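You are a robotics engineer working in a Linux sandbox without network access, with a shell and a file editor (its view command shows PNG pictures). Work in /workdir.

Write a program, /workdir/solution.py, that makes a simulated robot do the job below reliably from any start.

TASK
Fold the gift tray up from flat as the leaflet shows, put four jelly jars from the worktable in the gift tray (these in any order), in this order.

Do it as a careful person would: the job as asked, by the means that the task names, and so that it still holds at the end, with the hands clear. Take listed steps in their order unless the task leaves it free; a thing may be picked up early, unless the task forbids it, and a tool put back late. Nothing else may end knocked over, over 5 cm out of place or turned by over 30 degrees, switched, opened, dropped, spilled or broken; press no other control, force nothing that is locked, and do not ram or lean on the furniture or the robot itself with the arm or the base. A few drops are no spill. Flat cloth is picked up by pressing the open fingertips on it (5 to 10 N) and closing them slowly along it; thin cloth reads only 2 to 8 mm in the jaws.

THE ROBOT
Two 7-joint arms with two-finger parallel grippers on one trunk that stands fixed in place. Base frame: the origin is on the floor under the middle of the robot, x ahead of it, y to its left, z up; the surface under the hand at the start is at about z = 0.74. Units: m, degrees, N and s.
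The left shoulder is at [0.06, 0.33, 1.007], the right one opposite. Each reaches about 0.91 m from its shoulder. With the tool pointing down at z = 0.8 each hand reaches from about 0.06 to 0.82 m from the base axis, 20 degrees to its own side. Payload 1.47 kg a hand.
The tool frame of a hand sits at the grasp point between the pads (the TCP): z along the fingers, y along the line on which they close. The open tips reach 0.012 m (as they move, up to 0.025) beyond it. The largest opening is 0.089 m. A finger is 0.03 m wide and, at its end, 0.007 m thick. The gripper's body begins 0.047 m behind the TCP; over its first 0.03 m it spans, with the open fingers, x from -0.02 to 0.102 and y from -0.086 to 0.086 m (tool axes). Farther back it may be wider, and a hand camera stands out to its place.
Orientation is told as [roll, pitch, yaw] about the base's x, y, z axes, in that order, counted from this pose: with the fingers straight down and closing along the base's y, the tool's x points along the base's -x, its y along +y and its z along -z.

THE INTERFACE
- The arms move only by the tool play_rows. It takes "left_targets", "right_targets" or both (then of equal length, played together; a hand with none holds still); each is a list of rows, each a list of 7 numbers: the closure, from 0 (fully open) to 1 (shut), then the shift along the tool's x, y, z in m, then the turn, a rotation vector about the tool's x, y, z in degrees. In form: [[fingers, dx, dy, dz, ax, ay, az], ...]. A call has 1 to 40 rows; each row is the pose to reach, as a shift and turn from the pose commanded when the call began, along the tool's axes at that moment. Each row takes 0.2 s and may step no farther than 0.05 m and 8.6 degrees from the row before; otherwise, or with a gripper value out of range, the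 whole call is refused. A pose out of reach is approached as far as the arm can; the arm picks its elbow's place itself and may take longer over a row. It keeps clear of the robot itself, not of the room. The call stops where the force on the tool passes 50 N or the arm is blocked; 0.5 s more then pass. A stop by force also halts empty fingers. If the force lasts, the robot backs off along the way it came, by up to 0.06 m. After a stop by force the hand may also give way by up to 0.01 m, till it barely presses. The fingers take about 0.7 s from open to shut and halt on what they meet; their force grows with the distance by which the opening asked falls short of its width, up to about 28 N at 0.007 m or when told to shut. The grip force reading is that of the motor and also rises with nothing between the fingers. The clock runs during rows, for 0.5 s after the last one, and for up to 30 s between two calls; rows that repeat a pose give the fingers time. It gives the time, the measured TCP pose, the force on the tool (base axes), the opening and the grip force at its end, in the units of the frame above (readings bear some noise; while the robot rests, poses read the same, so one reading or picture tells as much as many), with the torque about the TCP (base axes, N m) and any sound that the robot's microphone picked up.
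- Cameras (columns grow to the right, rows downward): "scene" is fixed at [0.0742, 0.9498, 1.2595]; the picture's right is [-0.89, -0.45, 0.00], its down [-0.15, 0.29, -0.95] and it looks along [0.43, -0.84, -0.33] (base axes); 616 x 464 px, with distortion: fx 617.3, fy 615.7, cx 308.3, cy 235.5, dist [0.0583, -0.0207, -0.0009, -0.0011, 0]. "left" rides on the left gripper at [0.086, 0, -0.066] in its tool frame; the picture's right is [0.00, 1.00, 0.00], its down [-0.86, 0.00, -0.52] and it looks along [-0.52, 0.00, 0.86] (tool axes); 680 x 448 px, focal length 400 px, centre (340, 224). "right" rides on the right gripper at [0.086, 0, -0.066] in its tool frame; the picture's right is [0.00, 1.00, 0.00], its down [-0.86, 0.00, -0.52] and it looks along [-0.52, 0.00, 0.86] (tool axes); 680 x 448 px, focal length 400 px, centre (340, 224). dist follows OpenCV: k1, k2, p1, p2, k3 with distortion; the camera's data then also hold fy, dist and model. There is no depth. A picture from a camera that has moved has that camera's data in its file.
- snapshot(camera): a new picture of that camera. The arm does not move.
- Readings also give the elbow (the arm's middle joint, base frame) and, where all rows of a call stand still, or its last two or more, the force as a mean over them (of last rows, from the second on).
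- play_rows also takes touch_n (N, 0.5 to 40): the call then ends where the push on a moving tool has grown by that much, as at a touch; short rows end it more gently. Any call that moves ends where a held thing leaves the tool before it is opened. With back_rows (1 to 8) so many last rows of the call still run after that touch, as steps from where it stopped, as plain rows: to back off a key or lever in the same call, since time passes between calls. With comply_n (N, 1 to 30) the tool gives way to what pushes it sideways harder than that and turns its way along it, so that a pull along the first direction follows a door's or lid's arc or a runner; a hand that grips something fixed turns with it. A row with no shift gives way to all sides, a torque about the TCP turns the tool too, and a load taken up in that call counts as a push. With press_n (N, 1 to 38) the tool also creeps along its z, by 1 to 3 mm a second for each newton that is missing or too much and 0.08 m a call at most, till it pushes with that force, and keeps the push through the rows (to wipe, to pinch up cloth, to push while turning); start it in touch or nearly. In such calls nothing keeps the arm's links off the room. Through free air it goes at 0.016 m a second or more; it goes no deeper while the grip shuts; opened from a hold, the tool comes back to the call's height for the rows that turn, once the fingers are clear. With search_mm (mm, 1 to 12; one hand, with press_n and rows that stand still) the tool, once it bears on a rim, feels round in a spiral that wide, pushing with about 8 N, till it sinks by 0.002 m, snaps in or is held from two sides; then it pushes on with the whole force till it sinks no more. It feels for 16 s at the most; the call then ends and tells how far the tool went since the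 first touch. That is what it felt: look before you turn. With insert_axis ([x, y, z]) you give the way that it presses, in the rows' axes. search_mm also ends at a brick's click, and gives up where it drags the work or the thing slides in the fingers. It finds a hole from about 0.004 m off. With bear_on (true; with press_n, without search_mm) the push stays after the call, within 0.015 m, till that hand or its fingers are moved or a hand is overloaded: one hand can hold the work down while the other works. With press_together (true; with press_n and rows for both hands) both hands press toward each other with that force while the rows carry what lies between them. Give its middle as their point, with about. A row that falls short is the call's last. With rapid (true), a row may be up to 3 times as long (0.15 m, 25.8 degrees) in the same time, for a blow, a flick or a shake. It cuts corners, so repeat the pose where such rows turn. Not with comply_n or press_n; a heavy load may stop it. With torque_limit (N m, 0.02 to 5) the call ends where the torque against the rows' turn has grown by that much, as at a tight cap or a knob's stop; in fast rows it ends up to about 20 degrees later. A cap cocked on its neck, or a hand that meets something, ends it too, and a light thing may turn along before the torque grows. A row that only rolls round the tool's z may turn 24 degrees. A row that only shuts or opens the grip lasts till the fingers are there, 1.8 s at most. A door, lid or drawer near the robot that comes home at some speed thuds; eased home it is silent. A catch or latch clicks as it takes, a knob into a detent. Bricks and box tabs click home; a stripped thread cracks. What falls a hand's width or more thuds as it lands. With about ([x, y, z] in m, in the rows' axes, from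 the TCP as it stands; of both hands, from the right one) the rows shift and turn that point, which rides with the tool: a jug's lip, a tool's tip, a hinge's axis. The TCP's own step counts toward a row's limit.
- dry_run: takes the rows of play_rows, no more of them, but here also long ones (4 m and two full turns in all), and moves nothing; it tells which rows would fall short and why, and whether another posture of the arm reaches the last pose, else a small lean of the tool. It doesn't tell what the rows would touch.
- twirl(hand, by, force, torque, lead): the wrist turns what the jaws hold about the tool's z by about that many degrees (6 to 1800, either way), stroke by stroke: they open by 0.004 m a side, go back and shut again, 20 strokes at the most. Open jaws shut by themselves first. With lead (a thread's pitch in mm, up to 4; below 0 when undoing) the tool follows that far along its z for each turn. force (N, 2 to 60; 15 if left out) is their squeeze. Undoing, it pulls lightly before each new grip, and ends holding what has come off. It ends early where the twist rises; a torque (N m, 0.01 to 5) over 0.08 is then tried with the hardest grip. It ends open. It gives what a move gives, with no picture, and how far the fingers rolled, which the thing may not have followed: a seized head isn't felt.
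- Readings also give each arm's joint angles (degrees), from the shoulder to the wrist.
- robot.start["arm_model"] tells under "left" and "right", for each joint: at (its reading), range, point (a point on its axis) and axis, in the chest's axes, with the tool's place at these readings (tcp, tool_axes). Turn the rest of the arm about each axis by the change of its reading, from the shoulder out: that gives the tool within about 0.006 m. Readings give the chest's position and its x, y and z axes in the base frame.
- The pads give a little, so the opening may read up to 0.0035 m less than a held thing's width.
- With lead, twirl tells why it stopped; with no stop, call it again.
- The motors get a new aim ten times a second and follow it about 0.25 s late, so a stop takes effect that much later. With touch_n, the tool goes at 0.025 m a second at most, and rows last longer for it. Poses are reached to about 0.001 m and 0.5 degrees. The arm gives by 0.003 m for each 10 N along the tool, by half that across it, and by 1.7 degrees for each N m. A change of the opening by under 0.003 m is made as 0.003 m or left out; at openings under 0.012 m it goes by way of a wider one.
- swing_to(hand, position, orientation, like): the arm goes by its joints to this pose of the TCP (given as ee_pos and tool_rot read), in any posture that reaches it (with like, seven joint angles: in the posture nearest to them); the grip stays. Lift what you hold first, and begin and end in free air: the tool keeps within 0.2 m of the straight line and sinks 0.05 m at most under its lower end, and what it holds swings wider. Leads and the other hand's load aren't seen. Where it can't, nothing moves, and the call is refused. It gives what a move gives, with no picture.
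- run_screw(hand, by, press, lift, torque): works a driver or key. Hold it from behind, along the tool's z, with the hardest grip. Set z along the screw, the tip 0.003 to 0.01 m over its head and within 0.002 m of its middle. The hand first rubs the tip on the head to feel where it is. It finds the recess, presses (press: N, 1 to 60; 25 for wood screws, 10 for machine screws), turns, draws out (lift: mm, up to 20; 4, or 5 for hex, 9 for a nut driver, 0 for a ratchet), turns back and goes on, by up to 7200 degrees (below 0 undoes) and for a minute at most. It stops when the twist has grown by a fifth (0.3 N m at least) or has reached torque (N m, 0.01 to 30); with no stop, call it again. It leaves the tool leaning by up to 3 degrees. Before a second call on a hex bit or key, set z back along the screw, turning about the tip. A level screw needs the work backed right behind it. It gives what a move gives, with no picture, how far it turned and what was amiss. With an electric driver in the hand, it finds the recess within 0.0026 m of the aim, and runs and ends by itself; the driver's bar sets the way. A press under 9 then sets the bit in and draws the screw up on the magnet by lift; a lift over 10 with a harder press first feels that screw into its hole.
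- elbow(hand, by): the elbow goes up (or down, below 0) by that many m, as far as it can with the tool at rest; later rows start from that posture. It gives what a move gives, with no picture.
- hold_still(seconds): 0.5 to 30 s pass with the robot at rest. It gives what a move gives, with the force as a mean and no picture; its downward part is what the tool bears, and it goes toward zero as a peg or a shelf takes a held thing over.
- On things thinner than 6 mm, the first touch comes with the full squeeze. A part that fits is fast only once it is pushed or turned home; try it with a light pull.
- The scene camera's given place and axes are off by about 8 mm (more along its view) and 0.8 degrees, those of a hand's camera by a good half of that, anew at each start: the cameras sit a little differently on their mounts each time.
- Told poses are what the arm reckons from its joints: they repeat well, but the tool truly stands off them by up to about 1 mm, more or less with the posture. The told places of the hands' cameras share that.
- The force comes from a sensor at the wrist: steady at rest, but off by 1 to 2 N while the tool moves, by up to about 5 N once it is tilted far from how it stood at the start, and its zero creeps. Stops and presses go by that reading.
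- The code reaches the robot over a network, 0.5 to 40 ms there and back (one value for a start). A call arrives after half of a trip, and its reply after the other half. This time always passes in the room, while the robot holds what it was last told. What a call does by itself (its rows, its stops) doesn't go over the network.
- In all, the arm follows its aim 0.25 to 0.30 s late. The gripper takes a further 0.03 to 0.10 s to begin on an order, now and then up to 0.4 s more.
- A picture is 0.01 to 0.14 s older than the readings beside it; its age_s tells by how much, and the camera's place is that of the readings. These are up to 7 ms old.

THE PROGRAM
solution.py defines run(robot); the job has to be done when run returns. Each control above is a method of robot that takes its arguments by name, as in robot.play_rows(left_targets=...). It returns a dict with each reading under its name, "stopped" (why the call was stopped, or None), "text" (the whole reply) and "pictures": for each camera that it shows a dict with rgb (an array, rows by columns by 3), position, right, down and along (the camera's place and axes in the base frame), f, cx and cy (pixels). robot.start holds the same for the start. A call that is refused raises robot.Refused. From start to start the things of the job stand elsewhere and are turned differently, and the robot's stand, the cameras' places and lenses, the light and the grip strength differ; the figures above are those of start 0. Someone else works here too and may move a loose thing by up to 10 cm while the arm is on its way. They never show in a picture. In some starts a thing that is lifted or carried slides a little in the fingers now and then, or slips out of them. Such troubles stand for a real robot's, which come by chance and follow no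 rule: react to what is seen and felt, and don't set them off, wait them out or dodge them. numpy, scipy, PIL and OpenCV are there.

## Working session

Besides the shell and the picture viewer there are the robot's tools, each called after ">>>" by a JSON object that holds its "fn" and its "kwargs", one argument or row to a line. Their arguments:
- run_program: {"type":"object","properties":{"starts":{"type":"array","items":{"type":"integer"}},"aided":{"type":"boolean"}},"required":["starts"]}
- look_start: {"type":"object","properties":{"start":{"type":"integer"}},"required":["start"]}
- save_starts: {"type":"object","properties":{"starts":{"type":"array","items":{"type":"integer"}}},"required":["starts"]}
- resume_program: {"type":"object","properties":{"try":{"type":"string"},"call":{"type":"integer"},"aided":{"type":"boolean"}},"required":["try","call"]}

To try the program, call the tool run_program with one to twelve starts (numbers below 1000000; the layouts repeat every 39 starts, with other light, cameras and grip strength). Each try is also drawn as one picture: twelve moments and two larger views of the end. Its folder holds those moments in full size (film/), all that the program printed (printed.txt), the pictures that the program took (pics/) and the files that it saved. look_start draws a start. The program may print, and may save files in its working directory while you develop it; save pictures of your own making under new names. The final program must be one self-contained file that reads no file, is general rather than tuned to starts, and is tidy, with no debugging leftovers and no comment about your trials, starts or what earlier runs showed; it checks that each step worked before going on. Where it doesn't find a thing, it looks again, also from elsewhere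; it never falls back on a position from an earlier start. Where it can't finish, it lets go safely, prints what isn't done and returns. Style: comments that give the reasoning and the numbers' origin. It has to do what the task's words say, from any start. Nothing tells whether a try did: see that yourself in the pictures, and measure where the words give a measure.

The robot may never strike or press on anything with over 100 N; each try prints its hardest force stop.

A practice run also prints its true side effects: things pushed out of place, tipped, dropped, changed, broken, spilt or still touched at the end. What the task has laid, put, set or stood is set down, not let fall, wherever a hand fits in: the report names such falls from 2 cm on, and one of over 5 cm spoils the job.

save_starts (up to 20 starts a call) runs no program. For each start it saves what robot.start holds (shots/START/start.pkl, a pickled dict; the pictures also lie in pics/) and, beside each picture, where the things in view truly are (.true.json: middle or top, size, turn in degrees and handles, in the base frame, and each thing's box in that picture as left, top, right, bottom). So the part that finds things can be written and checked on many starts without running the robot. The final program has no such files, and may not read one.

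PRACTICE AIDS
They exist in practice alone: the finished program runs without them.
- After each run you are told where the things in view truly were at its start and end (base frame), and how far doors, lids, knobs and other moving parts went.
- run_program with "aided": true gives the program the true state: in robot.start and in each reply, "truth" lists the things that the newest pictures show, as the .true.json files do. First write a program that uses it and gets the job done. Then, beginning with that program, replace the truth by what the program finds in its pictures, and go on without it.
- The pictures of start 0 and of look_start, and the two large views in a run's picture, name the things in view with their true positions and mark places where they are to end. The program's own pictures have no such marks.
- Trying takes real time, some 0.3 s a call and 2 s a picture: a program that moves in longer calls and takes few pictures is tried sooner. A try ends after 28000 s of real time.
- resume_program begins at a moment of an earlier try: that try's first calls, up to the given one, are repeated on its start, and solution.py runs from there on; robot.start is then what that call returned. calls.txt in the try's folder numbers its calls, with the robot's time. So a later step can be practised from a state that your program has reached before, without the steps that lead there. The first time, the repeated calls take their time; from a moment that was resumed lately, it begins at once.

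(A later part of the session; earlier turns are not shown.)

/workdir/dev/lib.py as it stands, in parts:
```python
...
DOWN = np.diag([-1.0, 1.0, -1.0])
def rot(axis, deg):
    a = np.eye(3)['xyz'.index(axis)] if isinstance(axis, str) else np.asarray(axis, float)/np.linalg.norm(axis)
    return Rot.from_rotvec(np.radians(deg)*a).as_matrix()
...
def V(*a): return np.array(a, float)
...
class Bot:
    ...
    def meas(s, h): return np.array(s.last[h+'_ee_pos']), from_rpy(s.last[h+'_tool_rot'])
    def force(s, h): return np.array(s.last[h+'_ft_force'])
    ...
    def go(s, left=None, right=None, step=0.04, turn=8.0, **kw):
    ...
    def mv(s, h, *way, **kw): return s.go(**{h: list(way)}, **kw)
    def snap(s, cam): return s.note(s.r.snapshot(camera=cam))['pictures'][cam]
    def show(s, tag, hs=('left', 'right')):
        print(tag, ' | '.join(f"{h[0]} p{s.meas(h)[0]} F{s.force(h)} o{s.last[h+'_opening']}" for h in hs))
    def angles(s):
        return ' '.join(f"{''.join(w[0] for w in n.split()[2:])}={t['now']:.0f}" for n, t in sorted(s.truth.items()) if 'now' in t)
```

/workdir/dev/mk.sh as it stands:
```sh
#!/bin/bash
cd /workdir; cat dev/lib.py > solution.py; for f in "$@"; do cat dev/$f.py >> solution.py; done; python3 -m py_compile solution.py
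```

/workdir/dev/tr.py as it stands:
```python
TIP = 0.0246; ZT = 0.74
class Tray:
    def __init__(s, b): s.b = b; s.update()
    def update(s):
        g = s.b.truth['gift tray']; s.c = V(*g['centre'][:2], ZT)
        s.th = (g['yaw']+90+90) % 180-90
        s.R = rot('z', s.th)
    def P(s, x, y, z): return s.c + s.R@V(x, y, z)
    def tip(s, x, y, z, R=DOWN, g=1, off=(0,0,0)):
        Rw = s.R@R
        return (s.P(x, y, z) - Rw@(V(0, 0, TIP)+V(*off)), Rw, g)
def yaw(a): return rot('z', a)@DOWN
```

```bash
cd /workdir; cat > dev/e3.py <<'E'
def run(robot):
    b = Bot(robot); T = Tray(b); Y=-0.07
    R = rot('y',-4)@yaw(-90)
    def tip(x,z): return T.tip(x,Y,z,R,1,off=(0,0.0065,0))
    print(R)
    b.go(left=[T.tip(0.03,0.08,0.03)], right=[tip(-0.125,0.03)])
    b.snap('scene')
    b.mv('left', T.tip(0.03,0.08,0.003))
    b.mv('left', (None,), (None,), (None,), (None,), press_n=18, bear_on=True); b.show('hold')
    b.mv('right', tip(-0.125,0.004)); b.mv('right', tip(-0.125,-0.004), touch_n=2, step=0.002); b.show('table')
    z0 = b.meas('right')[0][2]-tip(0,0)[0][2]+0.0002; print(z0)
    x=-0.118
    while x<-0.105:
        b.mv('right', tip(x,z0)); b.show(round(x,4)); 
        if b.force('right')[0]<-4: break
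        x+=0.001
    r = -x-0.0664; print('r', r)
    def arc(a, rr): return tip(-0.0664-rr*np.cos(np.radians(a)), z0+rr*np.sin(np.radians(a)))
    for a in (2, 4, 6, 10, 15, 20, 30):
        b.mv('right', arc(a, r-a*0.00008), step=0.003); print(a, b.force('right'), b.force('left'), b.truth['gift tray front wall']['now'], b.truth['gift tray']['centre'])
    b.snap('scene'); print(b.angles())
    b.mv('right', arc(30, r+0.02)); b.snap('scene'); print(b.angles())
    robot.hold_still(seconds=3); b.snap('scene'); print(b.angles())
E
python3 - <<'E'
exec(open('/workdir/dev/lib.py').read()); exec(open('/workdir/dev/tr.py').read())
print(rot('y',-4)@yaw(-90))
E
dev/mk.sh tr e3
```

```text
[[-0.      0.9976  0.0698]
 [ 1.      0.      0.    ]
 [-0.      0.0698 -0.9976]]
```

>>> {"fn": "run_program", "kwargs": {
  "starts": [0],
  "aided": true
}}

```text
start 0: the program ran to its end; ended at 27 s after 31 calls; force stops 0; side effects: gift is still touched; picture: runs/009_start0/film.png
truly, at the start (base frame, m): gift tray middle [0.564, -0.047, 0.741], turned -91.0 degrees; jelly jar middle [0.733, 0.012, 0.768], turned -73.0 degrees; gift tray inside top [0.568, -0.047, 0.743], turned -91.0 degrees; jelly jar middle [0.806, -0.077, 0.768], turned -88.0 degrees; jelly jar middle [0.769, -0.182, 0.768], turned -62.0 degrees; jelly jar middle [0.72, -0.071, 0.768], turned -85.0 degrees; gift tray right front ear middle [0.47, -0.18, 0.741], turned to 0.0 degrees (shut 90.0, open 0.0); gift tray left front ear middle [0.474, 0.089, 0.741], turned to 0.0 degrees (shut 90.0, open 0.0); gift tray left wall top middle [0.567, 0.118, 0.741], turned to 0.0 degrees (shut 90.0, open 0.0); gift tray left outer wall middle [0.566, 0.088, 0.741], turned to 0.0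 degrees (shut 90.0, open 0.0); gift tray right wall top middle [0.562, -0.212, 0.741], turned to 0.0 degrees (shut 90.0, open 0.0); gift tray left inner wall middle [0.567, 0.147, 0.741], turned to 0.0 degrees (shut 90.0, open 0.0); gift tray right inner wall middle [0.561, -0.241, 0.741], turned to 0.0 degrees (shut 90.0, open 0.0); gift tray right outer wall middle [0.562, -0.182, 0.741], turned to 0.0 degrees (shut 90.0, open 0.0); gift tray front wall middle [0.471, -0.046, 0.741], turned to 0.0 degrees (shut 90.0, open 0.0); gift tray left back ear middle [0.658, 0.086, 0.741], turned to 0.0 degrees (shut 90.0, open 0.0)
truly, at the end (base frame, m): gift tray middle [0.566, -0.048, 0.741], turned -91.0 degrees; jelly jar middle [0.733, 0.012, 0.768], turned -73.0 degrees; gift tray inside top [0.57, -0.048, 0.743], turned -91.0 degrees; jelly jar middle [0.806, -0.077, 0.768], turned -88.0 degrees; jelly jar middle [0.769, -0.182, 0.768], turned -62.0 degrees; jelly jar middle [0.72, -0.071, 0.768], turned -85.0 degrees; gift tray left outer wall middle [0.569, 0.087, 0.742], turned to 0.0 degrees (shut 90.0, open 0.0); gift tray left back ear middle [0.66, 0.085, 0.742], turned to 0.0 degrees (shut 90.0, open 0.0); gift tray right front ear middle [0.472, -0.181, 0.742], turned to 0.0 degrees (shut 90.0, open 0.0); gift tray front wall middle [0.473, -0.047, 0.741], turned to -0.0 degrees (shut 90.0, open 0.0); gift tray left wall top middle [0.569, 0.117, 0.742], turned to -0.0 degrees (shut 90.0, open 0.0); gift tray back wall middle [0.659, -0.05, 0.742], turned to 0.0 degrees (shut 90.0, open 0.0); gift tray left inner wall middle [0.57, 0.146, 0.742], turned to -0.0 degrees (shut 90.0, open 0.0); gift tray left front ear middle [0.477, 0.088, 0.742], turned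 to 0.0 degrees (shut 90.0, open 0.0); gift tray right outer wall middle [0.564, -0.183, 0.742], turned to 0.0 degrees (shut 90.0, open 0.0); gift tray right wall top middle [0.564, -0.213, 0.742], turned to -0.0 degrees (shut 90.0, open 0.0)
truly, parts that move: gift tray right front ear turns from 90 (shut) to 0 (open) degrees: 0 at the start, 0 to 0 on the way, 0 at the end; gift tray left front ear turns from 90 (shut) to 0 (open) degrees: 0 at the start, 0 to 0 on the way, 0 at the end; gift tray left wall top turns from 90 (shut) to 0 (open) degrees: 0 at the start, 0 to 0 on the way, -0 at the end; gift tray left outer wall turns from 90 (shut) to 0 (open) degrees: 0 at the start, 0 to 0 on the way, 0 at the end; gift tray right wall top turns from 90 (shut) to 0 (open) degrees: 0 at the start, 0 to 0 on the way, -0 at the end; gift tray left inner wall turns from 90 (shut) to 0 (open) degrees: 0 at the start, 0 to 0 on the way, -0 at the end; gift tray right inner wall turns from 90 (shut) to 0 (open) degrees: 0 at the start, 0 to 0 on the way, 0 at the end; gift tray right outer wall turns from 90 (shut) to 0 (open) degrees: 0 at the start, 0 to 0 on the way, 0 at the end
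[[-0.      0.9976  0.0698]
 [ 1.      0.      0.    ]
 [-0.      0.0698 -0.9976]]
hold l p[0.597  0.0315 0.7671] F[-6.4  3.5 18.7] o0.0 | r p[ 0.4294 -0.1146  0.7942] F[ 0.1  0.1 -0.2] o0.0
table l p[0.5971 0.0315 0.7671] F[-6.3  3.4 18.6] o0.0 | r p[ 0.4287 -0.1144  0.765 ] F[-0.1  0.1 -0.2] o0.0
0.0011133414429451926
-0.118 l p[0.5972 0.0315 0.7671] F[-5.9  3.2 18.1] o0.0 | r p[ 0.4373 -0.1147  0.765 ] F[-0.8  0.2  0.8] o0.0
-0.117 l p[0.5972 0.0315 0.7671] F[-6.   3.4 18.3] o0.0 | r p[ 0.4376 -0.1145  0.765 ] F[-1.4 -0.6 -0.2] o0.0
-0.116 l p[0.5972 0.0315 0.7671] F[-5.7  3.2 18. ] o0.0 | r p[ 0.4391 -0.1141  0.7667] F[-2.2 -0.3  3.6] o0.0
-0.115 l p[0.5972 0.0314 0.7671] F[-5.8  3.2 18.1] o0.0 | r p[ 0.44   -0.1139  0.7668] F[-2.8 -0.2  4.2] o0.0
-0.114 l p[0.5973 0.0314 0.7671] F[-5.7  3.1 18. ] o0.0 | r p[ 0.4409 -0.1136  0.7669] F[-2.8 -0.2  4.1] o0.0
-0.113 l p[0.5973 0.0314 0.7671] F[-5.7  3.2 18.1] o0.0 | r p[ 0.4424 -0.1141  0.7671] F[-2.5  0.8  4.5] o0.0
-0.112 l p[0.5973 0.0314 0.7671] F[-5.7  3.2 17.9] o0.0 | r p[ 0.4433 -0.1137  0.7671] F[-2.8 -0.4  6. ] o0.0
-0.111 l p[0.5974 0.0314 0.7671] F[-5.1  3.  17.4] o0.0 | r p[ 0.4447 -0.1136  0.7673] F[-3.   0.2  6.2] o0.0
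-0.11 l p[0.5974 0.0314 0.7671] F[-5.4  3.1 17.8] o0.0 | r p[ 0.4448 -0.1136  0.7672] F[-3.3 -0.4  6.3] o0.0
-0.109 l p[0.5974 0.0314 0.7671] F[-5.5  3.  18. ] o0.0 | r p[ 0.4463 -0.1133  0.7672] F[-2.9  0.2  6.3] o0.0
-0.108 l p[0.5974 0.0314 0.7671] F[-5.3  2.9 17.7] o0.0 | r p[ 0.4466 -0.1133  0.7672] F[-3.5  0.5  6.6] o0.0
-0.107 l p[0.5974 0.0314 0.7671] F[-5.2  2.9 17.8] o0.0 | r p[ 0.4477 -0.1134  0.7673] F[-4.   0.   7.1] o0.0
-0.106 l p[0.5974 0.0314 0.7671] F[-5.2  3.  17.8] o0.0 | r p[ 0.4485 -0.1135  0.7674] F[-4.2  0.2  6.9] o0.0
r 0.03959999999999998
2 [-2.4  1.2  4.1] [-5.2  2.9 17.8] -0.0 [0.566, -0.048, 0.741]
4 [-0.7  1.2  1.8] [-5.4  3.  18. ] -0.0 [0.566, -0.048, 0.741]
6 [ 0.2  0.1 -0.2] [-5.5  3.  18.2] -0.0 [0.566, -0.048, 0.741]
10 [ 0.   0.3 -0.1] [-5.4  2.9 18. ] -0.0 [0.566, -0.048, 0.741]
15 [ 0.   0.2 -0.1] [-5.3  2.9 17.9] -0.0 [0.566, -0.048, 0.741]
20 [ 0.   0.1 -0.2] [-5.1  2.8 17.8] -0.0 [0.566, -0.048, 0.741]
30 [-0.1 -0.2  0.2] [-5.1  2.7 17.7] -0.0 [0.566, -0.048, 0.741]
bw=0 fw=-0 lbe=0 lfe=0 liw=-0 low=0 lwt=-0 rfe=0 riw=0 row=0 rwt=-0
bw=0 fw=-0 lbe=0 lfe=0 liw=-0 low=0 lwt=-0 rfe=0 riw=0 row=0 rwt=-0
bw=0 fw=-0 lbe=0 lfe=0 liw=-0 low=0 lwt=-0 rfe=0 riw=0 row=0 rwt=-0
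```

```bash
cd /workdir
cat > dev/e3.py <<'E'
def run(robot):
    b = Bot(robot); T = Tray(b); Y=-0.085
    R = rot('y',-3)@yaw(-90)
    def tip(x,z): return T.tip(x,Y,z,R,0,off=(0,-0.0444,0.012-TIP))
    b.go(left=[T.tip(0.04,0.09,0.03)], right=[tip(-0.125,0.03)])
    b.snap('scene')
    b.mv('left', T.tip(0.04,0.09,0.003))
    b.mv('left', (None,), (None,), (None,), (None,), press_n=18, bear_on=True); b.show('hold')
    b.mv('right', tip(-0.125,0.004)); b.mv('right', tip(-0.125,-0.004), touch_n=2, step=0.002); b.show('table')
    z0 = b.meas('right')[0][2]-tip(0,0)[0][2]+0.0001; print(z0)
    x=-0.119
    while x<-0.109:
        b.mv('right', tip(x,z0)); b.show(round(x,4),['right']); 
        if b.force('right')[0]<-3.5: break
        x+=0.001
    r = -x-0.0664; print('r', r)
    def arc(a, rr): return tip(-0.0664-rr*np.cos(np.radians(a)), z0+rr*np.sin(np.radians(a)))
    for a in (2, 4, 6, 10, 15, 20, 30):
        b.mv('right', arc(a, r-a*0.00008), step=0.003); print(a, b.force('right'), b.force('left'), b.truth['gift tray front wall']['now'], b.truth['gift tray']['centre'])
    b.snap('scene'); print(b.angles())
    b.mv('right', arc(30, r+0.02)); b.snap('scene'); print(b.angles())
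    robot.hold_still(seconds=3); b.snap('scene'); print(b.angles())
E
dev/mk.sh tr e3
```

```text
(no output)
```

>>> {"fn": "run_program", "kwargs": {
  "starts": [0],
  "aided": true
}}

```text
start 0: the program ran to its end; ended at 23 s after 25 calls; force stops 0; side effects: gift is still touched; picture: runs/010_start0/film.png
truly, at the start (base frame, m): gift tray middle [0.564, -0.047, 0.741], turned -91.0 degrees; jelly jar middle [0.733, 0.012, 0.768], turned -73.0 degrees; gift tray inside top [0.568, -0.047, 0.743], turned -91.0 degrees; jelly jar middle [0.806, -0.077, 0.768], turned -88.0 degrees; jelly jar middle [0.769, -0.182, 0.768], turned -62.0 degrees; jelly jar middle [0.72, -0.071, 0.768], turned -85.0 degrees; gift tray right front ear middle [0.47, -0.18, 0.741], turned to 0.0 degrees (shut 90.0, open 0.0); gift tray left front ear middle [0.474, 0.089, 0.741], turned to 0.0 degrees (shut 90.0, open 0.0); gift tray left wall top middle [0.567, 0.118, 0.741], turned to 0.0 degrees (shut 90.0, open 0.0); gift tray left outer wall middle [0.566, 0.088, 0.741], turned to 0.0 degrees (shut 90.0, open 0.0); gift tray right wall top middle [0.562, -0.212, 0.741], turned to 0.0 degrees (shut 90.0, open 0.0); gift tray left inner wall middle [0.567, 0.147, 0.741], turned to 0.0 degrees (shut 90.0, open 0.0); gift tray right inner wall middle [0.561, -0.241, 0.741], turned to 0.0 degrees (shut 90.0, open 0.0); gift tray right outer wall middle [0.562, -0.182, 0.741], turned to 0.0 degrees (shut 90.0, open 0.0); gift tray front wall middle [0.471, -0.046, 0.741], turned to 0.0 degrees (shut 90.0, open 0.0); gift tray left back ear middle [0.658, 0.086, 0.741], turned to 0.0 degrees (shut 90.0, open 0.0)
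truly, at the end (base frame, m): gift tray middle [0.569, -0.049, 0.741], turned -90.0 degrees; jelly jar middle [0.733, 0.012, 0.768], turned -73.0 degrees; gift tray inside top [0.573, -0.049, 0.743], turned -90.0 degrees; jelly jar middle [0.806, -0.077, 0.768], turned -88.0 degrees; jelly jar middle [0.769, -0.182, 0.768], turned -62.0 degrees; jelly jar middle [0.72, -0.071, 0.768], turned -85.0 degrees; gift tray left outer wall middle [0.57, 0.086, 0.742], turned to 0.0 degrees (shut 90.0, open 0.0); gift tray right front ear middle [0.477, -0.183, 0.742], turned to 0.0 degrees (shut 90.0, open 0.0); gift tray left back ear middle [0.661, 0.085, 0.742], turned to 0.0 degrees (shut 90.0, open 0.0); gift tray left wall top middle [0.57, 0.116, 0.742], turned to -0.0 degrees (shut 90.0, open 0.0); gift tray front wall middle [0.476, -0.049, 0.742], turned to 0.1 degrees (shut 90.0, open 0.0); gift tray back wall middle [0.663, -0.049, 0.742], turned to 0.0 degrees (shut 90.0, open 0.0); gift tray right outer wall middle [0.569, -0.184, 0.742], turned to 0.0 degrees (shut 90.0, open 0.0); gift tray left inner wall middle [0.57, 0.145, 0.742], turned to -0.0 degrees (shut 90.0, open 0.0); gift tray right wall top middle [0.569, -0.214, 0.742], turned to -0.0 degrees (shut 90.0, open 0.0); gift tray left front ear middle [0.478, 0.086, 0.742], turned to 0.0 degrees (shut 90.0, open 0.0)
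truly, parts that move: gift tray right front ear turns from 90 (shut) to 0 (open) degrees: 0 at the start, 0 to 0 on the way, 0 at the end; gift tray left front ear turns from 90 (shut) to 0 (open) degrees: 0 at the start, 0 to 0 on the way, 0 at the end; gift tray left wall top turns from 90 (shut) to 0 (open) degrees: 0 at the start, 0 to 0 on the way, -0 at the end; gift tray left outer wall turns from 90 (shut) to 0 (open) degrees: 0 at the start, 0 to 0 on the way, 0 at the end; gift tray right wall top turns from 90 (shut) to 0 (open) degrees: 0 at the start, 0 to 0 on the way, -0 at the end; gift tray left inner wall turns from 90 (shut) to 0 (open) degrees: 0 at the start, 0 to 0 on the way, -0 at the end; gift tray right inner wall turns from 90 (shut) to 0 (open) degrees: 0 at the start, 0 to 0 on the way, -0 at the end; gift tray right outer wall turns from 90 (shut) to 0 (open) degrees: 0 at the start, 0 to 0 on the way, 0 at the end
hold l p[0.6074 0.0413 0.7671] F[-6.3  3.  18.2] o0.0 | r p[ 0.4805 -0.13    0.7844] F[-0.1 -0.2 -0.3] o0.0888
table l p[0.6074 0.0413 0.7671] F[-6.1  2.8 17.8] o0.0 | r p[ 0.4803 -0.1302  0.755 ] F[-0.2  0.  -0.2] o0.0888
0.0007927291257584623
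-0.119 r p[ 0.4878 -0.1309  0.755 ] F[-0.6  0.4  1.2] o0.0888
-0.118 r p[ 0.4885 -0.1308  0.7555] F[-0.1 -0.1 -0.1] o0.0888
-0.117 r p[ 0.4892 -0.131   0.7552] F[-0.8  0.3  1. ] o0.0888
-0.116 r p[ 0.4907 -0.1312  0.7552] F[-2.1 -0.4  0. ] o0.0888
-0.115 r p[ 0.4909 -0.1312  0.7552] F[-2.2 -0.8 -0.2] o0.0888
-0.114 r p[ 0.492  -0.1308  0.755 ] F[-2.9 -1.4  1.4] o0.0888
-0.113 r p[ 0.4931 -0.1311  0.755 ] F[-3.9 -1.   1.8] o0.0888
r 0.04659999999999999
2 [-2.4 -1.2 -0.8] [-4.   2.1 18.5] 0.7 [0.569, -0.049, 0.741]
4 [ 0.   0.2 -0.3] [-4.1  2.  18.4] 0.1 [0.569, -0.049, 0.741]
6 [-0.1  0.  -0.3] [-4.1  2.1 18.6] 0.1 [0.569, -0.049, 0.741]
10 [ 0.   0.1 -0.2] [-3.9  1.9 18.4] 0.1 [0.569, -0.049, 0.741]
15 [-0.3  0.  -0.1] [-3.8  2.  18.2] 0.1 [0.569, -0.049, 0.741]
20 [ 0.   0.  -0.3] [-3.9  1.8 18.3] 0.1 [0.569, -0.049, 0.741]
30 [ 0.1  0.2 -0.1] [-3.8  1.9 18.3] 0.1 [0.569, -0.049, 0.741]
bw=0 fw=0 lbe=0 lfe=0 liw=-0 low=0 lwt=-0 rfe=0 riw=-0 row=0 rwt=-0
bw=0 fw=0 lbe=0 lfe=0 liw=-0 low=0 lwt=-0 rfe=0 riw=-0 row=0 rwt=-0
bw=0 fw=0 lbe=0 lfe=0 liw=-0 low=0 lwt=-0 rfe=0 riw=-0 row=0 rwt=-0
```

```bash
cd /workdir; cat > dev/e3.py <<'E'
def run(robot):
    b = Bot(robot); T = Tray(b); Y=-0.08
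    R = rot('y',-3)@yaw(-90)
    def tip(x,z): return T.tip(x,Y,z,R,0,off=(0,-0.0444,0.012-TIP))
    def hold(z): return T.tip(0.045,0.055,z,DOWN,0,off=(0,0,0.012-TIP))
    R = rot('y',-3)@yaw(-270)
    def tip(x,z): return T.tip(x,Y,z,R,0,off=(0,0.0444,0.012-TIP))
    b.mv('right', (None, yaw(-135)), (None, yaw(-270)))
    b.go(left=[hold(0.03)], right=[tip(-0.125,0.03)])
    b.snap('scene')
    b.mv('left', hold(0.003))
    b.mv('left', (None,), (None,), (None,), (None,), press_n=30, bear_on=True); b.show('hold')
    b.mv('right', tip(-0.125,0.004)); b.mv('right', tip(-0.125,-0.004), touch_n=2, step=0.002); b.show('table')
    z0 = b.meas('right')[0][2]-tip(0,0)[0][2]+0.0001; print(z0)
    x=-0.118
    while x<-0.100:
        b.mv('right', tip(x,z0)); b.show(round(x,4),['right']); 
        if b.force('right')[0]<-8: break
        x+=0.0015
    r = -x-0.0664; print('r', r)
    def arc(a, rr): return tip(-0.0664-rr*np.cos(np.radians(a)), z0+rr*np.sin(np.radians(a)))
    for a in (4, 8, 15, 20, 30):
        b.mv('right', arc(a, r-a*0.00004), step=0.006); print(a, b.force('right'), b.force('left'), b.truth['gift tray front wall']['now'], b.truth['gift tray']['centre'])
    b.snap('scene'); print(b.angles())
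    b.mv('right', arc(30, r+0.02)); b.snap('scene'); print(b.angles())
    robot.hold_still(seconds=3); b.snap('scene'); print(b.angles())
E
dev/mk.sh tr e3
```

```text
(no output)
```

>>> {"fn": "run_program", "kwargs": {
  "starts": [0],
  "aided": true
}}

```text
start 0: the program ran to its end; ended at 30 s after 26 calls; force stops 0; side effects: gift is still touched; picture: runs/011_start0/film.png
truly, at the start (base frame, m): gift tray middle [0.564, -0.047, 0.741], turned -91.0 degrees; jelly jar middle [0.733, 0.012, 0.768], turned -73.0 degrees; gift tray inside top [0.568, -0.047, 0.743], turned -91.0 degrees; jelly jar middle [0.806, -0.077, 0.768], turned -88.0 degrees; jelly jar middle [0.769, -0.182, 0.768], turned -62.0 degrees; jelly jar middle [0.72, -0.071, 0.768], turned -85.0 degrees; gift tray right front ear middle [0.47, -0.18, 0.741], turned to 0.0 degrees (shut 90.0, open 0.0); gift tray left front ear middle [0.474, 0.089, 0.741], turned to 0.0 degrees (shut 90.0, open 0.0); gift tray left wall top middle [0.567, 0.118, 0.741], turned to 0.0 degrees (shut 90.0, open 0.0); gift tray left outer wall middle [0.566, 0.088, 0.741], turned to 0.0 degrees (shut 90.0, open 0.0); gift tray right wall top middle [0.562, -0.212, 0.741], turned to 0.0 degrees (shut 90.0, open 0.0); gift tray left inner wall middle [0.567, 0.147, 0.741], turned to 0.0 degrees (shut 90.0, open 0.0); gift tray right inner wall middle [0.561, -0.241, 0.741], turned to 0.0 degrees (shut 90.0, open 0.0); gift tray right outer wall middle [0.562, -0.182, 0.741], turned to 0.0 degrees (shut 90.0, open 0.0); gift tray front wall middle [0.471, -0.046, 0.741], turned to 0.0 degrees (shut 90.0, open 0.0); gift tray left back ear middle [0.658, 0.086, 0.741], turned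 to 0.0 degrees (shut 90.0, open 0.0)
truly, at the end (base frame, m): gift tray middle [0.573, -0.05, 0.741], turned -90.0 degrees; jelly jar middle [0.733, 0.012, 0.768], turned -73.0 degrees; gift tray inside top [0.577, -0.05, 0.743], turned -90.0 degrees; jelly jar middle [0.806, -0.077, 0.768], turned -88.0 degrees; jelly jar middle [0.769, -0.182, 0.768], turned -62.0 degrees; jelly jar middle [0.72, -0.071, 0.768], turned -85.0 degrees; gift tray right front ear middle [0.482, -0.185, 0.742], turned to 0.0 degrees (shut 90.0, open 0.0); gift tray back wall middle [0.666, -0.049, 0.742], turned to 0.0 degrees (shut 90.0, open 0.0); gift tray front wall middle [0.48, -0.05, 0.741], turned to -0.0 degrees (shut 90.0, open 0.0); gift tray left outer wall middle [0.572, 0.085, 0.742], turned to 0.0 degrees (shut 90.0, open 0.0); gift tray left back ear middle [0.664, 0.085, 0.742], turned to 0.0 degrees (shut 90.0, open 0.0); gift tray right outer wall middle [0.573, -0.185, 0.742], turned to 0.0 degrees (shut 90.0, open 0.0); gift tray left wall top middle [0.572, 0.115, 0.742], turned to -0.0 degrees (shut 90.0, open 0.0); gift tray right wall top middle [0.573, -0.215, 0.742], turned to -0.0 degrees (shut 90.0, open 0.0); gift tray left inner wall middle [0.572, 0.144, 0.742], turned to -0.0 degrees (shut 90.0, open 0.0); gift tray right inner wall middle [0.574, -0.244, 0.742], turned to -0.0 degrees (shut 90.0, open 0.0)
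truly, parts that move: gift tray right front ear turns from 90 (shut) to 0 (open) degrees: 0 at the start, 0 to 0 on the way, 0 at the end; gift tray left front ear turns from 90 (shut) to 0 (open) degrees: 0 at the start, 0 to 0 on the way, 0 at the end; gift tray left wall top turns from 90 (shut) to 0 (open) degrees: 0 at the start, 0 to 0 on the way, -0 at the end; gift tray left outer wall turns from 90 (shut) to 0 (open) degrees: 0 at the start, 0 to 0 on the way, 0 at the end; gift tray right wall top turns from 90 (shut) to 0 (open) degrees: 0 at the start, 0 to 0 on the way, -0 at the end; gift tray left inner wall turns from 90 (shut) to 0 (open) degrees: 0 at the start, 0 to 0 on the way, -0 at the end; gift tray right inner wall turns from 90 (shut) to 0 (open) degrees: 0 at the start, 0 to 0 on the way, -0 at the end; gift tray right outer wall turns from 90 (shut) to 0 (open) degrees: 0 at the start, 0 to 0 on the way, 0 at the end
hold l p[0.6131 0.0046 0.7546] F[-9.4  3.9 27.1] o0.0895 | r p[ 0.4809 -0.125   0.7844] F[-0.1  0.  -0.1] o0.0888
table l p[0.6132 0.0045 0.7546] F[-9.2  4.1 28.3] o0.0895 | r p[ 0.4804 -0.1247  0.7554] F[ 0.   0.3 -0.1] o0.0888
0.0011927291257584182
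-0.118 r p[ 0.4885 -0.1265  0.7556] F[ 0.1  0.3 -0.3] o0.0888
-0.1165 r p[ 0.4903 -0.1261  0.7551] F[0.  0.4 0.3] o0.0888
-0.115 r p[ 0.4909 -0.1266  0.7552] F[-2.  -0.5 -0.2] o0.0888
-0.1135 r p[ 0.4914 -0.1267  0.7551] F[-2.9 -1.3  0.3] o0.0888
-0.112 r p[ 0.4926 -0.1272  0.7551] F[-3.7 -1.5  0.5] o0.0888
-0.1105 r p[ 0.4937 -0.1272  0.7549] F[-5.  -2.1  1.4] o0.0888
-0.109 r p[ 0.4942 -0.1273  0.7548] F[-6.8 -2.8  2. ] o0.0888
-0.1075 r p[ 0.4949 -0.1273  0.7545] F[-7.3 -3.3  1.9] o0.0888
-0.106 r p[ 0.4962 -0.1274  0.7543] F[-8.8 -3.4  3.3] o0.0892
r 0.03959999999999998
4 [-7.2 -3.1 -0.5] [-4.   3.3 28.6] 0.9 [0.572, -0.049, 0.741]
8 [-7.  -2.9 -1. ] [-3.7  3.1 28.4] 3.0 [0.572, -0.049, 0.741]
15 [-7.5 -3.2 -2. ] [-3.3  3.1 28.1] 7.5 [0.572, -0.05, 0.742]
20 [-0.1  0.  -0.5] [-3.2  3.  28.5] -0.0 [0.573, -0.05, 0.741]
30 [ 0.   0.3 -0.2] [-3.2  2.9 28.1] -0.0 [0.573, -0.05, 0.741]
bw=0 fw=-0 lbe=0 lfe=0 liw=-0 low=0 lwt=-0 rfe=0 riw=-0 row=0 rwt=-0
bw=0 fw=-0 lbe=0 lfe=0 liw=-0 low=0 lwt=-0 rfe=0 riw=-0 row=0 rwt=-0
bw=0 fw=-0 lbe=0 lfe=0 liw=-0 low=0 lwt=-0 rfe=0 riw=-0 row=0 rwt=-0
```

```bash
cd /workdir
cat > dev/e4.py <<'E'
def run(robot):
    b = Bot(robot); T = Tray(b); Y=-0.07
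    def hold(x,y,z): return T.tip(x,y,z,DOWN,0,off=(0,0,0.012-TIP))
    b.mv('right',(V(0.40,-0.30,0.95),DOWN,1))
    b.mv('left', hold(0.02,0,0.03)); b.snap('scene')
    b.mv('left', hold(0.02,0,0.003))
    b.mv('left', (None,), (None,), (None,), press_n=5); b.show('hold')
    p=b.cmd['left'][0]
    b.mv('left', (p+V(-0.07,0,0),), step=0.005, press_n=5); b.show('drag'); print(b.truth['gift tray'])
    b.mv('left', (b.cmd['left'][0]+V(0,0,0.02),))
    T.update()
    b.mv('left', hold(0.045,0.055,0.02), hold(0.045,0.055,0.003))
    b.mv('left', (None,), (None,), (None,), press_n=20, bear_on=True); b.show('hold'); b.snap('scene'); T.update()
    def tip(a, r, tilt):
        R = rot('y',-tilt)@DOWN
        t=np.radians(a)
        # finger's upper corner 1.5 mm under the flap's mid plane
        return T.tip(-0.0664-r*np.cos(t)-0.0015*np.sin(t), Y, 0.0015+r*np.sin(t)-0.0015*np.cos(t), R, 1, off=(-0.015,0,0))
    b.mv('right', tip(0,0.09,70)[0:0]+(tip(0,0.09,70)[0]+V(0,0,0.05), tip(0,0.09,70)[1],1))
    b.mv('right', tip(-6,0.08,70)); b.mv('right', tip(-6,0.045,70), step=0.01); b.show('under')
    f0=b.force('right')
    def rep(a):
        F=b.force('right')-f0; n=b.truth['gift tray front wall']['now']; t=np.radians(n)
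        print(a, 'now', n, 'F', F, 'tang %.2f'%(-F[0]*np.sin(t)-F[2]*np.cos(t)), b.truth['gift tray']['centre'])
    last=-6
    for a in (0,4,8,12,16,20,30,20,15,10,5,0,10,20,30,45,60,50,40,30,20,10,30,60,75,90,80,70,60,50,40,90,105,120,110,100,90,80,70,60,50):
        way=[tip(x,0.045,max(70-max(x,0)*0.6,0)) for x in np.linspace(last,a,2+int(abs(a-last)/4))[1:]]; last=a
        b.mv('right', *way); rep(a)
    b.snap('scene')
    robot.hold_still(seconds=10); b.snap('scene'); print(b.angles())
E
dev/mk.sh tr e4
```

```text
(no output)
```

>>> {"fn": "run_program", "kwargs": {
  "starts": [0],
  "aided": true
}}

```text
start 0: the program ran to its end; ended at 79 s after 57 calls; force stops 0; side effects: gift is still touched; picture: runs/012_start0/film.png
truly, at the start (base frame, m): gift tray middle [0.564, -0.047, 0.741], turned -91.0 degrees; jelly jar middle [0.733, 0.012, 0.768], turned -73.0 degrees; gift tray inside top [0.568, -0.047, 0.743], turned -91.0 degrees; jelly jar middle [0.806, -0.077, 0.768], turned -88.0 degrees; jelly jar middle [0.769, -0.182, 0.768], turned -62.0 degrees; jelly jar middle [0.72, -0.071, 0.768], turned -85.0 degrees; gift tray right front ear middle [0.47, -0.18, 0.741], turned to 0.0 degrees (shut 90.0, open 0.0); gift tray left front ear middle [0.474, 0.089, 0.741], turned to 0.0 degrees (shut 90.0, open 0.0); gift tray left wall top middle [0.567, 0.118, 0.741], turned to 0.0 degrees (shut 90.0, open 0.0); gift tray left outer wall middle [0.566, 0.088, 0.741], turned to 0.0 degrees (shut 90.0, open 0.0); gift tray right wall top middle [0.562, -0.212, 0.741], turned to 0.0 degrees (shut 90.0, open 0.0); gift tray left inner wall middle [0.567, 0.147, 0.741], turned to 0.0 degrees (shut 90.0, open 0.0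); gift tray right inner wall middle [0.561, -0.241, 0.741], turned to 0.0 degrees (shut 90.0, open 0.0); gift tray right outer wall middle [0.562, -0.182, 0.741], turned to 0.0 degrees (shut 90.0, open 0.0); gift tray front wall middle [0.471, -0.046, 0.741], turned to 0.0 degrees (shut 90.0, open 0.0); gift tray left back ear middle [0.658, 0.086, 0.741], turned to 0.0 degrees (shut 90.0, open 0.0)
truly, at the end (base frame, m): gift tray middle [0.512, -0.052, 0.741], turned -89.0 degrees; jelly jar middle [0.733, 0.012, 0.768], turned -73.0 degrees; gift tray inside top [0.516, -0.052, 0.743], turned -89.0 degrees; jelly jar middle [0.806, -0.077, 0.768], turned -88.0 degrees; jelly jar middle [0.769, -0.182, 0.768], turned -62.0 degrees; jelly jar middle [0.72, -0.071, 0.768], turned -85.0 degrees; gift tray back wall middle [0.605, -0.05, 0.742], turned to 1.4 degrees (shut 90.0, open 0.0); gift tray front wall middle [0.42, -0.053, 0.749], turned to 16.0 degrees (shut 90.0, open 0.0); gift tray right front ear middle [0.423, -0.188, 0.748], turned to -0.0 degrees (shut 90.0, open 0.0); gift tray left outer wall middle [0.509, 0.083, 0.742], turned to 0.6 degrees (shut 90.0, open 0.0); gift tray left back ear middle [0.601, 0.084, 0.742], turned to 0.0 degrees (shut 90.0, open 0.0); gift tray left wall top middle [0.509, 0.113, 0.742], turned to -0.0 degrees (shut 90.0, open 0.0); gift tray left inner wall middle [0.508, 0.142, 0.742], turned to -0.0 degrees (shut 90.0, open 0.0); gift tray left front ear middle [0.419, 0.081, 0.748], turned to -0.0 degrees (shut 90.0, open 0.0); gift tray right outer wall middle [0.514, -0.187, 0.742], turned to 0.4 degrees (shut 90.0, open 0.0); gift tray right wall top middle [0.515, -0.217, 0.742], turned to -0.0 degrees (shut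 90.0, open 0.0)
truly, parts that move: gift tray right front ear turns from 90 (shut) to 0 (open) degrees: 0 at the start, 0 to 0 on the way, -0 at the end; gift tray left front ear turns from 90 (shut) to 0 (open) degrees: 0 at the start, 0 to 0 on the way, -0 at the end; gift tray left wall top turns from 90 (shut) to 0 (open) degrees: 0 at the start, 0 to 0 on the way, -0 at the end; gift tray left outer wall turns from 90 (shut) to 0 (open) degrees: 0 at the start, 0 to 0.7 on the way, 0.6 at the end; gift tray right wall top turns from 90 (shut) to 0 (open) degrees: 0 at the start, 0 to 0 on the way, -0 at the end; gift tray left inner wall turns from 90 (shut) to 0 (open) degrees: 0 at the start, 0 to 0 on the way, -0 at the end; gift tray right inner wall turns from 90 (shut) to 0 (open) degrees: 0 at the start, 0 to 0 on the way, 0 at the end; gift tray right outer wall turns from 90 (shut) to 0 (open) degrees: 0 at the start, 0 to 0.4 on the way, 0.4 at the end
9, 0.742]
12 now 8.9 F [-1.9 -0.2 -3.1] tang 3.36 [0.506, -0.05, 0.743]
16 now 9.8 F [-1.6 -0.3 -3.7] tang 3.92 [0.506, -0.05, 0.743]
20 now 11.2 F [-2.  -0.5 -4.1] tang 4.41 [0.506, -0.05, 0.744]
30 now 14.5 F [-4.2 -1.5 -4.6] tang 5.51 [0.507, -0.05, 0.746]
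20 now 9.7 F [-0.6 -0.4 -3.2] tang 3.26 [0.508, -0.05, 0.744]
15 now 8.3 F [-0.1 -0.3 -3.1] tang 3.08 [0.508, -0.05, 0.744]
10 now 5.9 F [-0.9 -0.4 -2.4] tang 2.48 [0.508, -0.05, 0.743]
5 now 5.1 F [-0.2 -0.4 -2.4] tang 2.41 [0.508, -0.05, 0.742]
0 now 2.0 F [ 0.3  0.1 -0.3] tang 0.29 [0.508, -0.05, 0.741]
10 now 7.4 F [-1.9  0.7 -2.6] tang 2.82 [0.508, -0.05, 0.742]
20 now 10.8 F [-2.7  0.7 -3.9] tang 4.34 [0.509, -0.051, 0.743]
30 now 13.7 F [-4.7 -0.9 -4.6] tang 5.58 [0.509, -0.051, 0.745]
45 now 22.3 F [-6.9 -2.5 -3.3] tang 5.67 [0.511, -0.052, 0.746]
60 now 40.0 F [-5.7 -1.  -2.5] tang 5.58 [0.512, -0.052, 0.744]
50 now 34.6 F [-1.2 -0.5 -3.3] tang 3.40 [0.512, -0.052, 0.744]
40 now 29.3 F [-0.8 -0.4 -3. ] tang 3.01 [0.512, -0.052, 0.743]
30 now 16.0 F [ 0.2  0.2 -0.4] tang 0.33 [0.512, -0.052, 0.741]
20 now 16.0 F [0.2 0.2 0.1] tang -0.15 [0.512, -0.052, 0.741]
10 now 16.0 F [ 0.3 -0.1 -0.2] tang 0.11 [0.512, -0.052, 0.741]
30 now 16.0 F [ 0.3  0.5 -0.3] tang 0.21 [0.512, -0.052, 0.741]
60 now 16.0 F [ 0.1 -0.2 -0.5] tang 0.45 [0.512, -0.052, 0.741]
75 now 16.0 F [-0.2  0.1 -0.6] tang 0.63 [0.512, -0.052, 0.741]
90 now 16.0 F [-0.5  0.1 -0.6] tang 0.71 [0.512, -0.052, 0.741]
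80 now 16.0 F [ 0.  -0.1 -0.9] tang 0.87 [0.512, -0.052, 0.741]
70 now 16.0 F [ 0.   0.1 -0.8] tang 0.77 [0.512, -0.052, 0.741]
60 now 16.0 F [ 0.   0.4 -0.4] tang 0.38 [0.512, -0.052, 0.741]
50 now 16.0 F [-0.2  0.1 -0.2] tang 0.25 [0.512, -0.052, 0.741]
40 now 16.0 F [ 0.3  0.1 -0.5] tang 0.40 [0.512, -0.052, 0.741]
90 now 16.0 F [-0.1  0.1 -0.8] tang 0.80 [0.512, -0.052, 0.741]
105 now 16.0 F [-0.3  0.1 -1. ] tang 1.04 [0.512, -0.052, 0.741]
120 now 16.0 F [-0.4  0.  -1.1] tang 1.17 [0.512, -0.052, 0.741]
110 now 16.0 F [-0.4  0.  -0.9] tang 0.98 [0.512, -0.052, 0.741]
100 now 16.0 F [-0.5  0.3 -1. ] tang 1.10 [0.512, -0.052, 0.741]
90 now 16.0 F [-0.2  0.1 -0.9] tang 0.92 [0.512, -0.052, 0.741]
80 now 16.0 F [-0.1 -0.1 -0.8] tang 0.80 [0.512, -0.052, 0.741]
70 now 16.0 F [ 0.1  0.3 -0.6] tang 0.55 [0.512, -0.052, 0.741]
60 now 16.0 F [-0.3  0.1 -0.5] tang 0.56 [0.512, -0.052, 0.741]
50 now 16.0 F [-0.1  0.2 -0.2] tang 0.22 [0.512, -0.052, 0.741]
bw=1 fw=16 lbe=0 lfe=-0 liw=-0 low=1 lwt=-0 rbe=0 rfe=-0 riw=0 row=0 rwt=-0
```

```bash
cd /workdir
head -12 runs/012_start0/printed.txt; tail -4 runs/012_start0/calls.txt
cat > dev/e5.py <<'E'
def run(robot):
    b = Bot(robot); b.snap('scene'); T = Tray(b); Y=-0.075
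    def hold(x,y,z): return T.tip(x,y,z,DOWN,0,off=(0,0,0.012-TIP))
    b.mv('right', T.tip(-0.15,Y,0.08))
    b.mv('left', hold(0.045,0.055,0.02), hold(0.0,0.075,0.02), hold(0.0,0.075,0.003))
    b.mv('left', (None,), (None,), (None,), press_n=20, bear_on=True); b.show('hold'); b.snap('scene'); T.update()
    def tip(a):
        t=np.radians(a); r=0.0535
        if a<=90: x,z=-0.0664-r*np.cos(t)-0.0015*np.sin(t), 0.0015+r*np.sin(t)-0.010
        else: r=0.0445; x,z=-0.0664-r*np.cos(t)-0.0015*np.sin(t), 0.0015+r*np.sin(t)-0.0015*np.cos(t)
        return T.tip(x, Y, z, DOWN, 1, off=(-0.015,0,0))
    p=tip(16); b.mv('right', (p[0]+V(-0.01,0,0),p[1],1)); f0=b.force('right')
    def rep(a):
        F=b.force('right')-f0; n=b.truth['gift tray front wall']['now']; t=np.radians(n)
        print(a, n, F, 't%.1f'%(-F[0]*np.sin(t)-F[2]*np.cos(t)), b.truth['gift tray']['centre'][::2])
    last=16
    for a in (20,30,40,50,60,75,90,80,70,60,50,90,105,90,80,70,60,105,120,100,90,80,120,135,120,100,90,80):
        way=[tip(x) for x in np.linspace(last,a,2+int(abs(a-last)/6))[1:]]; last=a
        b.mv('right', *way); rep(a)
    robot.hold_still(seconds=20); b.snap('scene'); print(b.angles())
E
dev/mk.sh tr e5
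```

```text
hold l p[ 0.5845 -0.0477  0.7552] F[-1.7  1.2  4.9] o0.0892 | r p[ 0.4001 -0.2994  0.9495] F[ 0.1 -0.2  0. ] o0.0
drag l p[ 0.517  -0.0474  0.7554] F[1.8 0.6 5.3] o0.0888 | r p[ 0.4002 -0.2993  0.9495] F[ 0.1  0.  -0.3] o0.0
{'name': 'gift tray', 'centre': [0.503, -0.048, 0.741], 'size': [0.216, 0.133, 0.003], 'yaw': -91.0, 'tilt': 0, 'foot_top_z': [0.74, 0.743]}
hold l p[0.5465 0.0044 0.7548] F[-7.8  3.9 20.5] o0.0892 | r p[ 0.3997 -0.2993  0.9497] F[0.3 0.1 0. ] o0.0
under l p[0.547  0.0041 0.7547] F[-6.7  2.9 19.9] o0.0892 | r p[ 0.3638 -0.1162  0.7297] F[ 0.2 -0.1  1.1] o0.0
0 now 2.8 F [ 0.5  0.3 -1.6] tang 1.57 [0.504, -0.049, 0.742]
4 now 5.8 F [-0.5 -0.6 -2.3] tang 2.34 [0.505, -0.049, 0.742]
8 now 7.5 F [-0.8 -0.8 -2.4] tang 2.48 [0.505, -0.049, 0.742]
12 now 8.9 F [-1.9 -0.2 -3.1] tang 3.36 [0.506, -0.05, 0.743]
16 now 9.8 F [-1.6 -0.3 -3.7] tang 3.92 [0.506, -0.05, 0.743]
20 now 11.2 F [-2.  -0.5 -4.1] tang 4.41 [0.506, -0.05, 0.744]
30 now 14.5 F [-4.2 -1.5 -4.6] tang 5.51 [0.507, -0.05, 0.746]
54 68.8 s play_rows
55 68.8 s snapshot
56 79.3 s hold_still
57 79.4 s snapshot
```

>>> {"fn": "resume_program", "kwargs": {
  "try": "012_start0",
  "call": 55,
  "aided": true
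}}

```text
start 0: the program ran to its end; ended at 126 s after 36 calls; force stops 0; side effects: gift is still touched; gift left side is still touched; picture: runs/013_start0/film.png
truly, at the start (base frame, m): gift tray middle [0.564, -0.047, 0.741], turned -91.0 degrees; jelly jar middle [0.733, 0.012, 0.768], turned -73.0 degrees; gift tray inside top [0.568, -0.047, 0.743], turned -91.0 degrees; jelly jar middle [0.806, -0.077, 0.768], turned -88.0 degrees; jelly jar middle [0.769, -0.182, 0.768], turned -62.0 degrees; jelly jar middle [0.72, -0.071, 0.768], turned -85.0 degrees; gift tray right front ear middle [0.47, -0.18, 0.741], turned to 0.0 degrees (shut 90.0, open 0.0); gift tray left front ear middle [0.474, 0.089, 0.741], turned to 0.0 degrees (shut 90.0, open 0.0); gift tray left wall top middle [0.567, 0.118, 0.741], turned to 0.0 degrees (shut 90.0, open 0.0); gift tray left outer wall middle [0.566, 0.088, 0.741], turned to 0.0 degrees (shut 90.0, open 0.0); gift tray right wall top middle [0.562, -0.212, 0.741], turned to 0.0 degrees (shut 90.0, open 0.0); gift tray left inner wall middle [0.567, 0.147, 0.741], turned to 0.0 degrees (shut 90.0, open 0.0); gift tray right inner wall middle [0.561, -0.241, 0.741], turned to 0.0 degrees (shut 90.0, open 0.0); gift tray right outer wall middle [0.562, -0.182, 0.741], turned to 0.0 degrees (shut 90.0, open 0.0); gift tray front wall middle [0.471, -0.046, 0.741], turned to 0.0 degrees (shut 90.0, open 0.0); gift tray left back ear middle [0.658, 0.086, 0.741], turned to 0.0 degrees (shut 90.0, open 0.0)
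truly, at the end (base frame, m): gift tray middle [0.514, -0.052, 0.741], turned -87.0 degrees; jelly jar middle [0.733, 0.012, 0.768], turned -73.0 degrees; gift tray inside top [0.518, -0.052, 0.743], turned -87.0 degrees; jelly jar middle [0.806, -0.077, 0.768], turned -88.0 degrees; jelly jar middle [0.769, -0.182, 0.768], turned -62.0 degrees; jelly jar middle [0.72, -0.071, 0.768], turned -85.0 degrees; gift tray left outer wall middle [0.508, 0.083, 0.741], turned to -0.0 degrees (shut 90.0, open 0.0); gift tray right front ear middle [0.43, -0.191, 0.748], turned to -0.0 degrees (shut 90.0, open 0.0); gift tray left wall top middle [0.506, 0.112, 0.741], turned to 0.1 degrees (shut 90.0, open 0.0); gift tray front wall middle [0.422, -0.057, 0.749], turned to 15.9 degrees (shut 90.0, open 0.0); gift tray left front ear middle [0.417, 0.078, 0.748], turned to -0.0 degrees (shut 90.0, open 0.0); gift tray left back ear middle [0.599, 0.087, 0.742], turned to 0.0 degrees (shut 90.0, open 0.0); gift tray left inner wall middle [0.505, 0.142, 0.742], turned to -0.0 degrees (shut 90.0, open 0.0); gift tray back wall middle [0.607, -0.048, 0.742], turned to 1.3 degrees (shut 90.0, open 0.0); gift tray right outer wall middle [0.521, -0.187, 0.742], turned to 0.3 degrees (shut 90.0, open 0.0); gift tray right wall top middle [0.522, -0.217, 0.742], turned to -0.0 degrees (shut 90.0, open 0.0)
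truly, parts that move: gift tray right front ear turns from 90 (shut) to 0 (open) degrees: 0 at the start, 0 to 0 on the way, -0 at the end; gift tray left front ear turns from 90 (shut) to 0 (open) degrees: 0 at the start, 0 to 0 on the way, -0 at the end; gift tray left wall top turns from 90 (shut) to 0 (open) degrees: 0 at the start, 0 to 0.1 on the way, 0.1 at the end; gift tray left outer wall turns from 90 (shut) to 0 (open) degrees: 0 at the start, 0 to 0.7 on the way, -0 at the end; gift tray right wall top turns from 90 (shut) to 0 (open) degrees: 0 at the start, 0 to 0 on the way, -0 at the end; gift tray left inner wall turns from 90 (shut) to 0 (open) degrees: 0 at the start, 0 to 0 on the way, -0 at the end; gift tray right inner wall turns from 90 (shut) to 0 (open) degrees: 0 at the start, 0 to 0 on the way, 0 at the end; gift tray right outer wall turns from 90 (shut) to 0 (open) degrees: 0 at the start, 0 to 0.4 on the way, 0.3 at the end
hold l p[0.5058 0.0244 0.7548] F[-5.1  3.2 19.1] o0.0892 | r p[ 0.3635 -0.1292  0.8446] F[0. 0. 0.] o0.0
20 15.7 [-2.6 -0.8  0.4] t0.3 [0.51, 0.741]
30 23.2 [-2.5 -0.7 -1.2] t2.1 [0.511, 0.741]
40 29.8 [-3.4 -0.6 -0.3] t2.0 [0.513, 0.741]
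50 15.9 [ 0.1 -0.1 -0.3] t0.3 [0.514, 0.741]
60 15.9 [ 0.1  0.1 -0.3] t0.3 [0.514, 0.741]
75 15.9 [ 0.2  0.  -0.3] t0.2 [0.514, 0.741]
90 15.9 [-0.3 -0.1  0.1] t-0.0 [0.514, 0.741]
80 15.9 [-0.1  0.2 -0.2] t0.2 [0.514, 0.741]
70 15.9 [0.3 0.  0. ] t-0.1 [0.514, 0.741]
60 15.9 [0.1 0.4 0. ] t-0.0 [0.514, 0.741]
50 15.9 [0.  0.3 0. ] t-0.0 [0.514, 0.741]
90 15.9 [ 0.   0.  -0.3] t0.3 [0.514, 0.741]
105 15.9 [-0.1  0.3  0.4] t-0.4 [0.514, 0.741]
90 15.9 [-0.2  0.1 -0.2] t0.2 [0.514, 0.741]
80 15.9 [-0.2  0.   0.1] t-0.0 [0.514, 0.741]
70 15.9 [ 0.2  0.2 -0.3] t0.2 [0.514, 0.741]
60 15.9 [ 0.1  0.  -0.3] t0.3 [0.514, 0.741]
105 15.9 [ 0.   0.3 -0.3] t0.3 [0.514, 0.741]
120 15.9 [-0.1  0.  -0.1] t0.1 [0.514, 0.741]
100 15.9 [0.1 0.  0. ] t-0.0 [0.514, 0.741]
90 15.9 [ 0.2 -0.1 -0.4] t0.3 [0.514, 0.741]
80 15.9 [0.3 0.4 0. ] t-0.1 [0.514, 0.741]
120 15.9 [ 0.1  0.  -0.1] t0.1 [0.514, 0.741]
135 15.9 [-0.1  0.4 -0.1] t0.1 [0.514, 0.741]
120 15.9 [-0.2  0.  -0.1] t0.2 [0.514, 0.741]
100 15.9 [-0.1  0.3 -0.1] t0.1 [0.514, 0.741]
90 15.9 [-0.2  0.  -0.5] t0.5 [0.514, 0.741]
80 15.9 [ 0.   0.  -0.3] t0.3 [0.514, 0.741]
bw=1 fw=16 lbe=0 lfe=-0 liw=-0 low=-0 lwt=0 rbe=0 rfe=-0 row=0 rwt=-0
```

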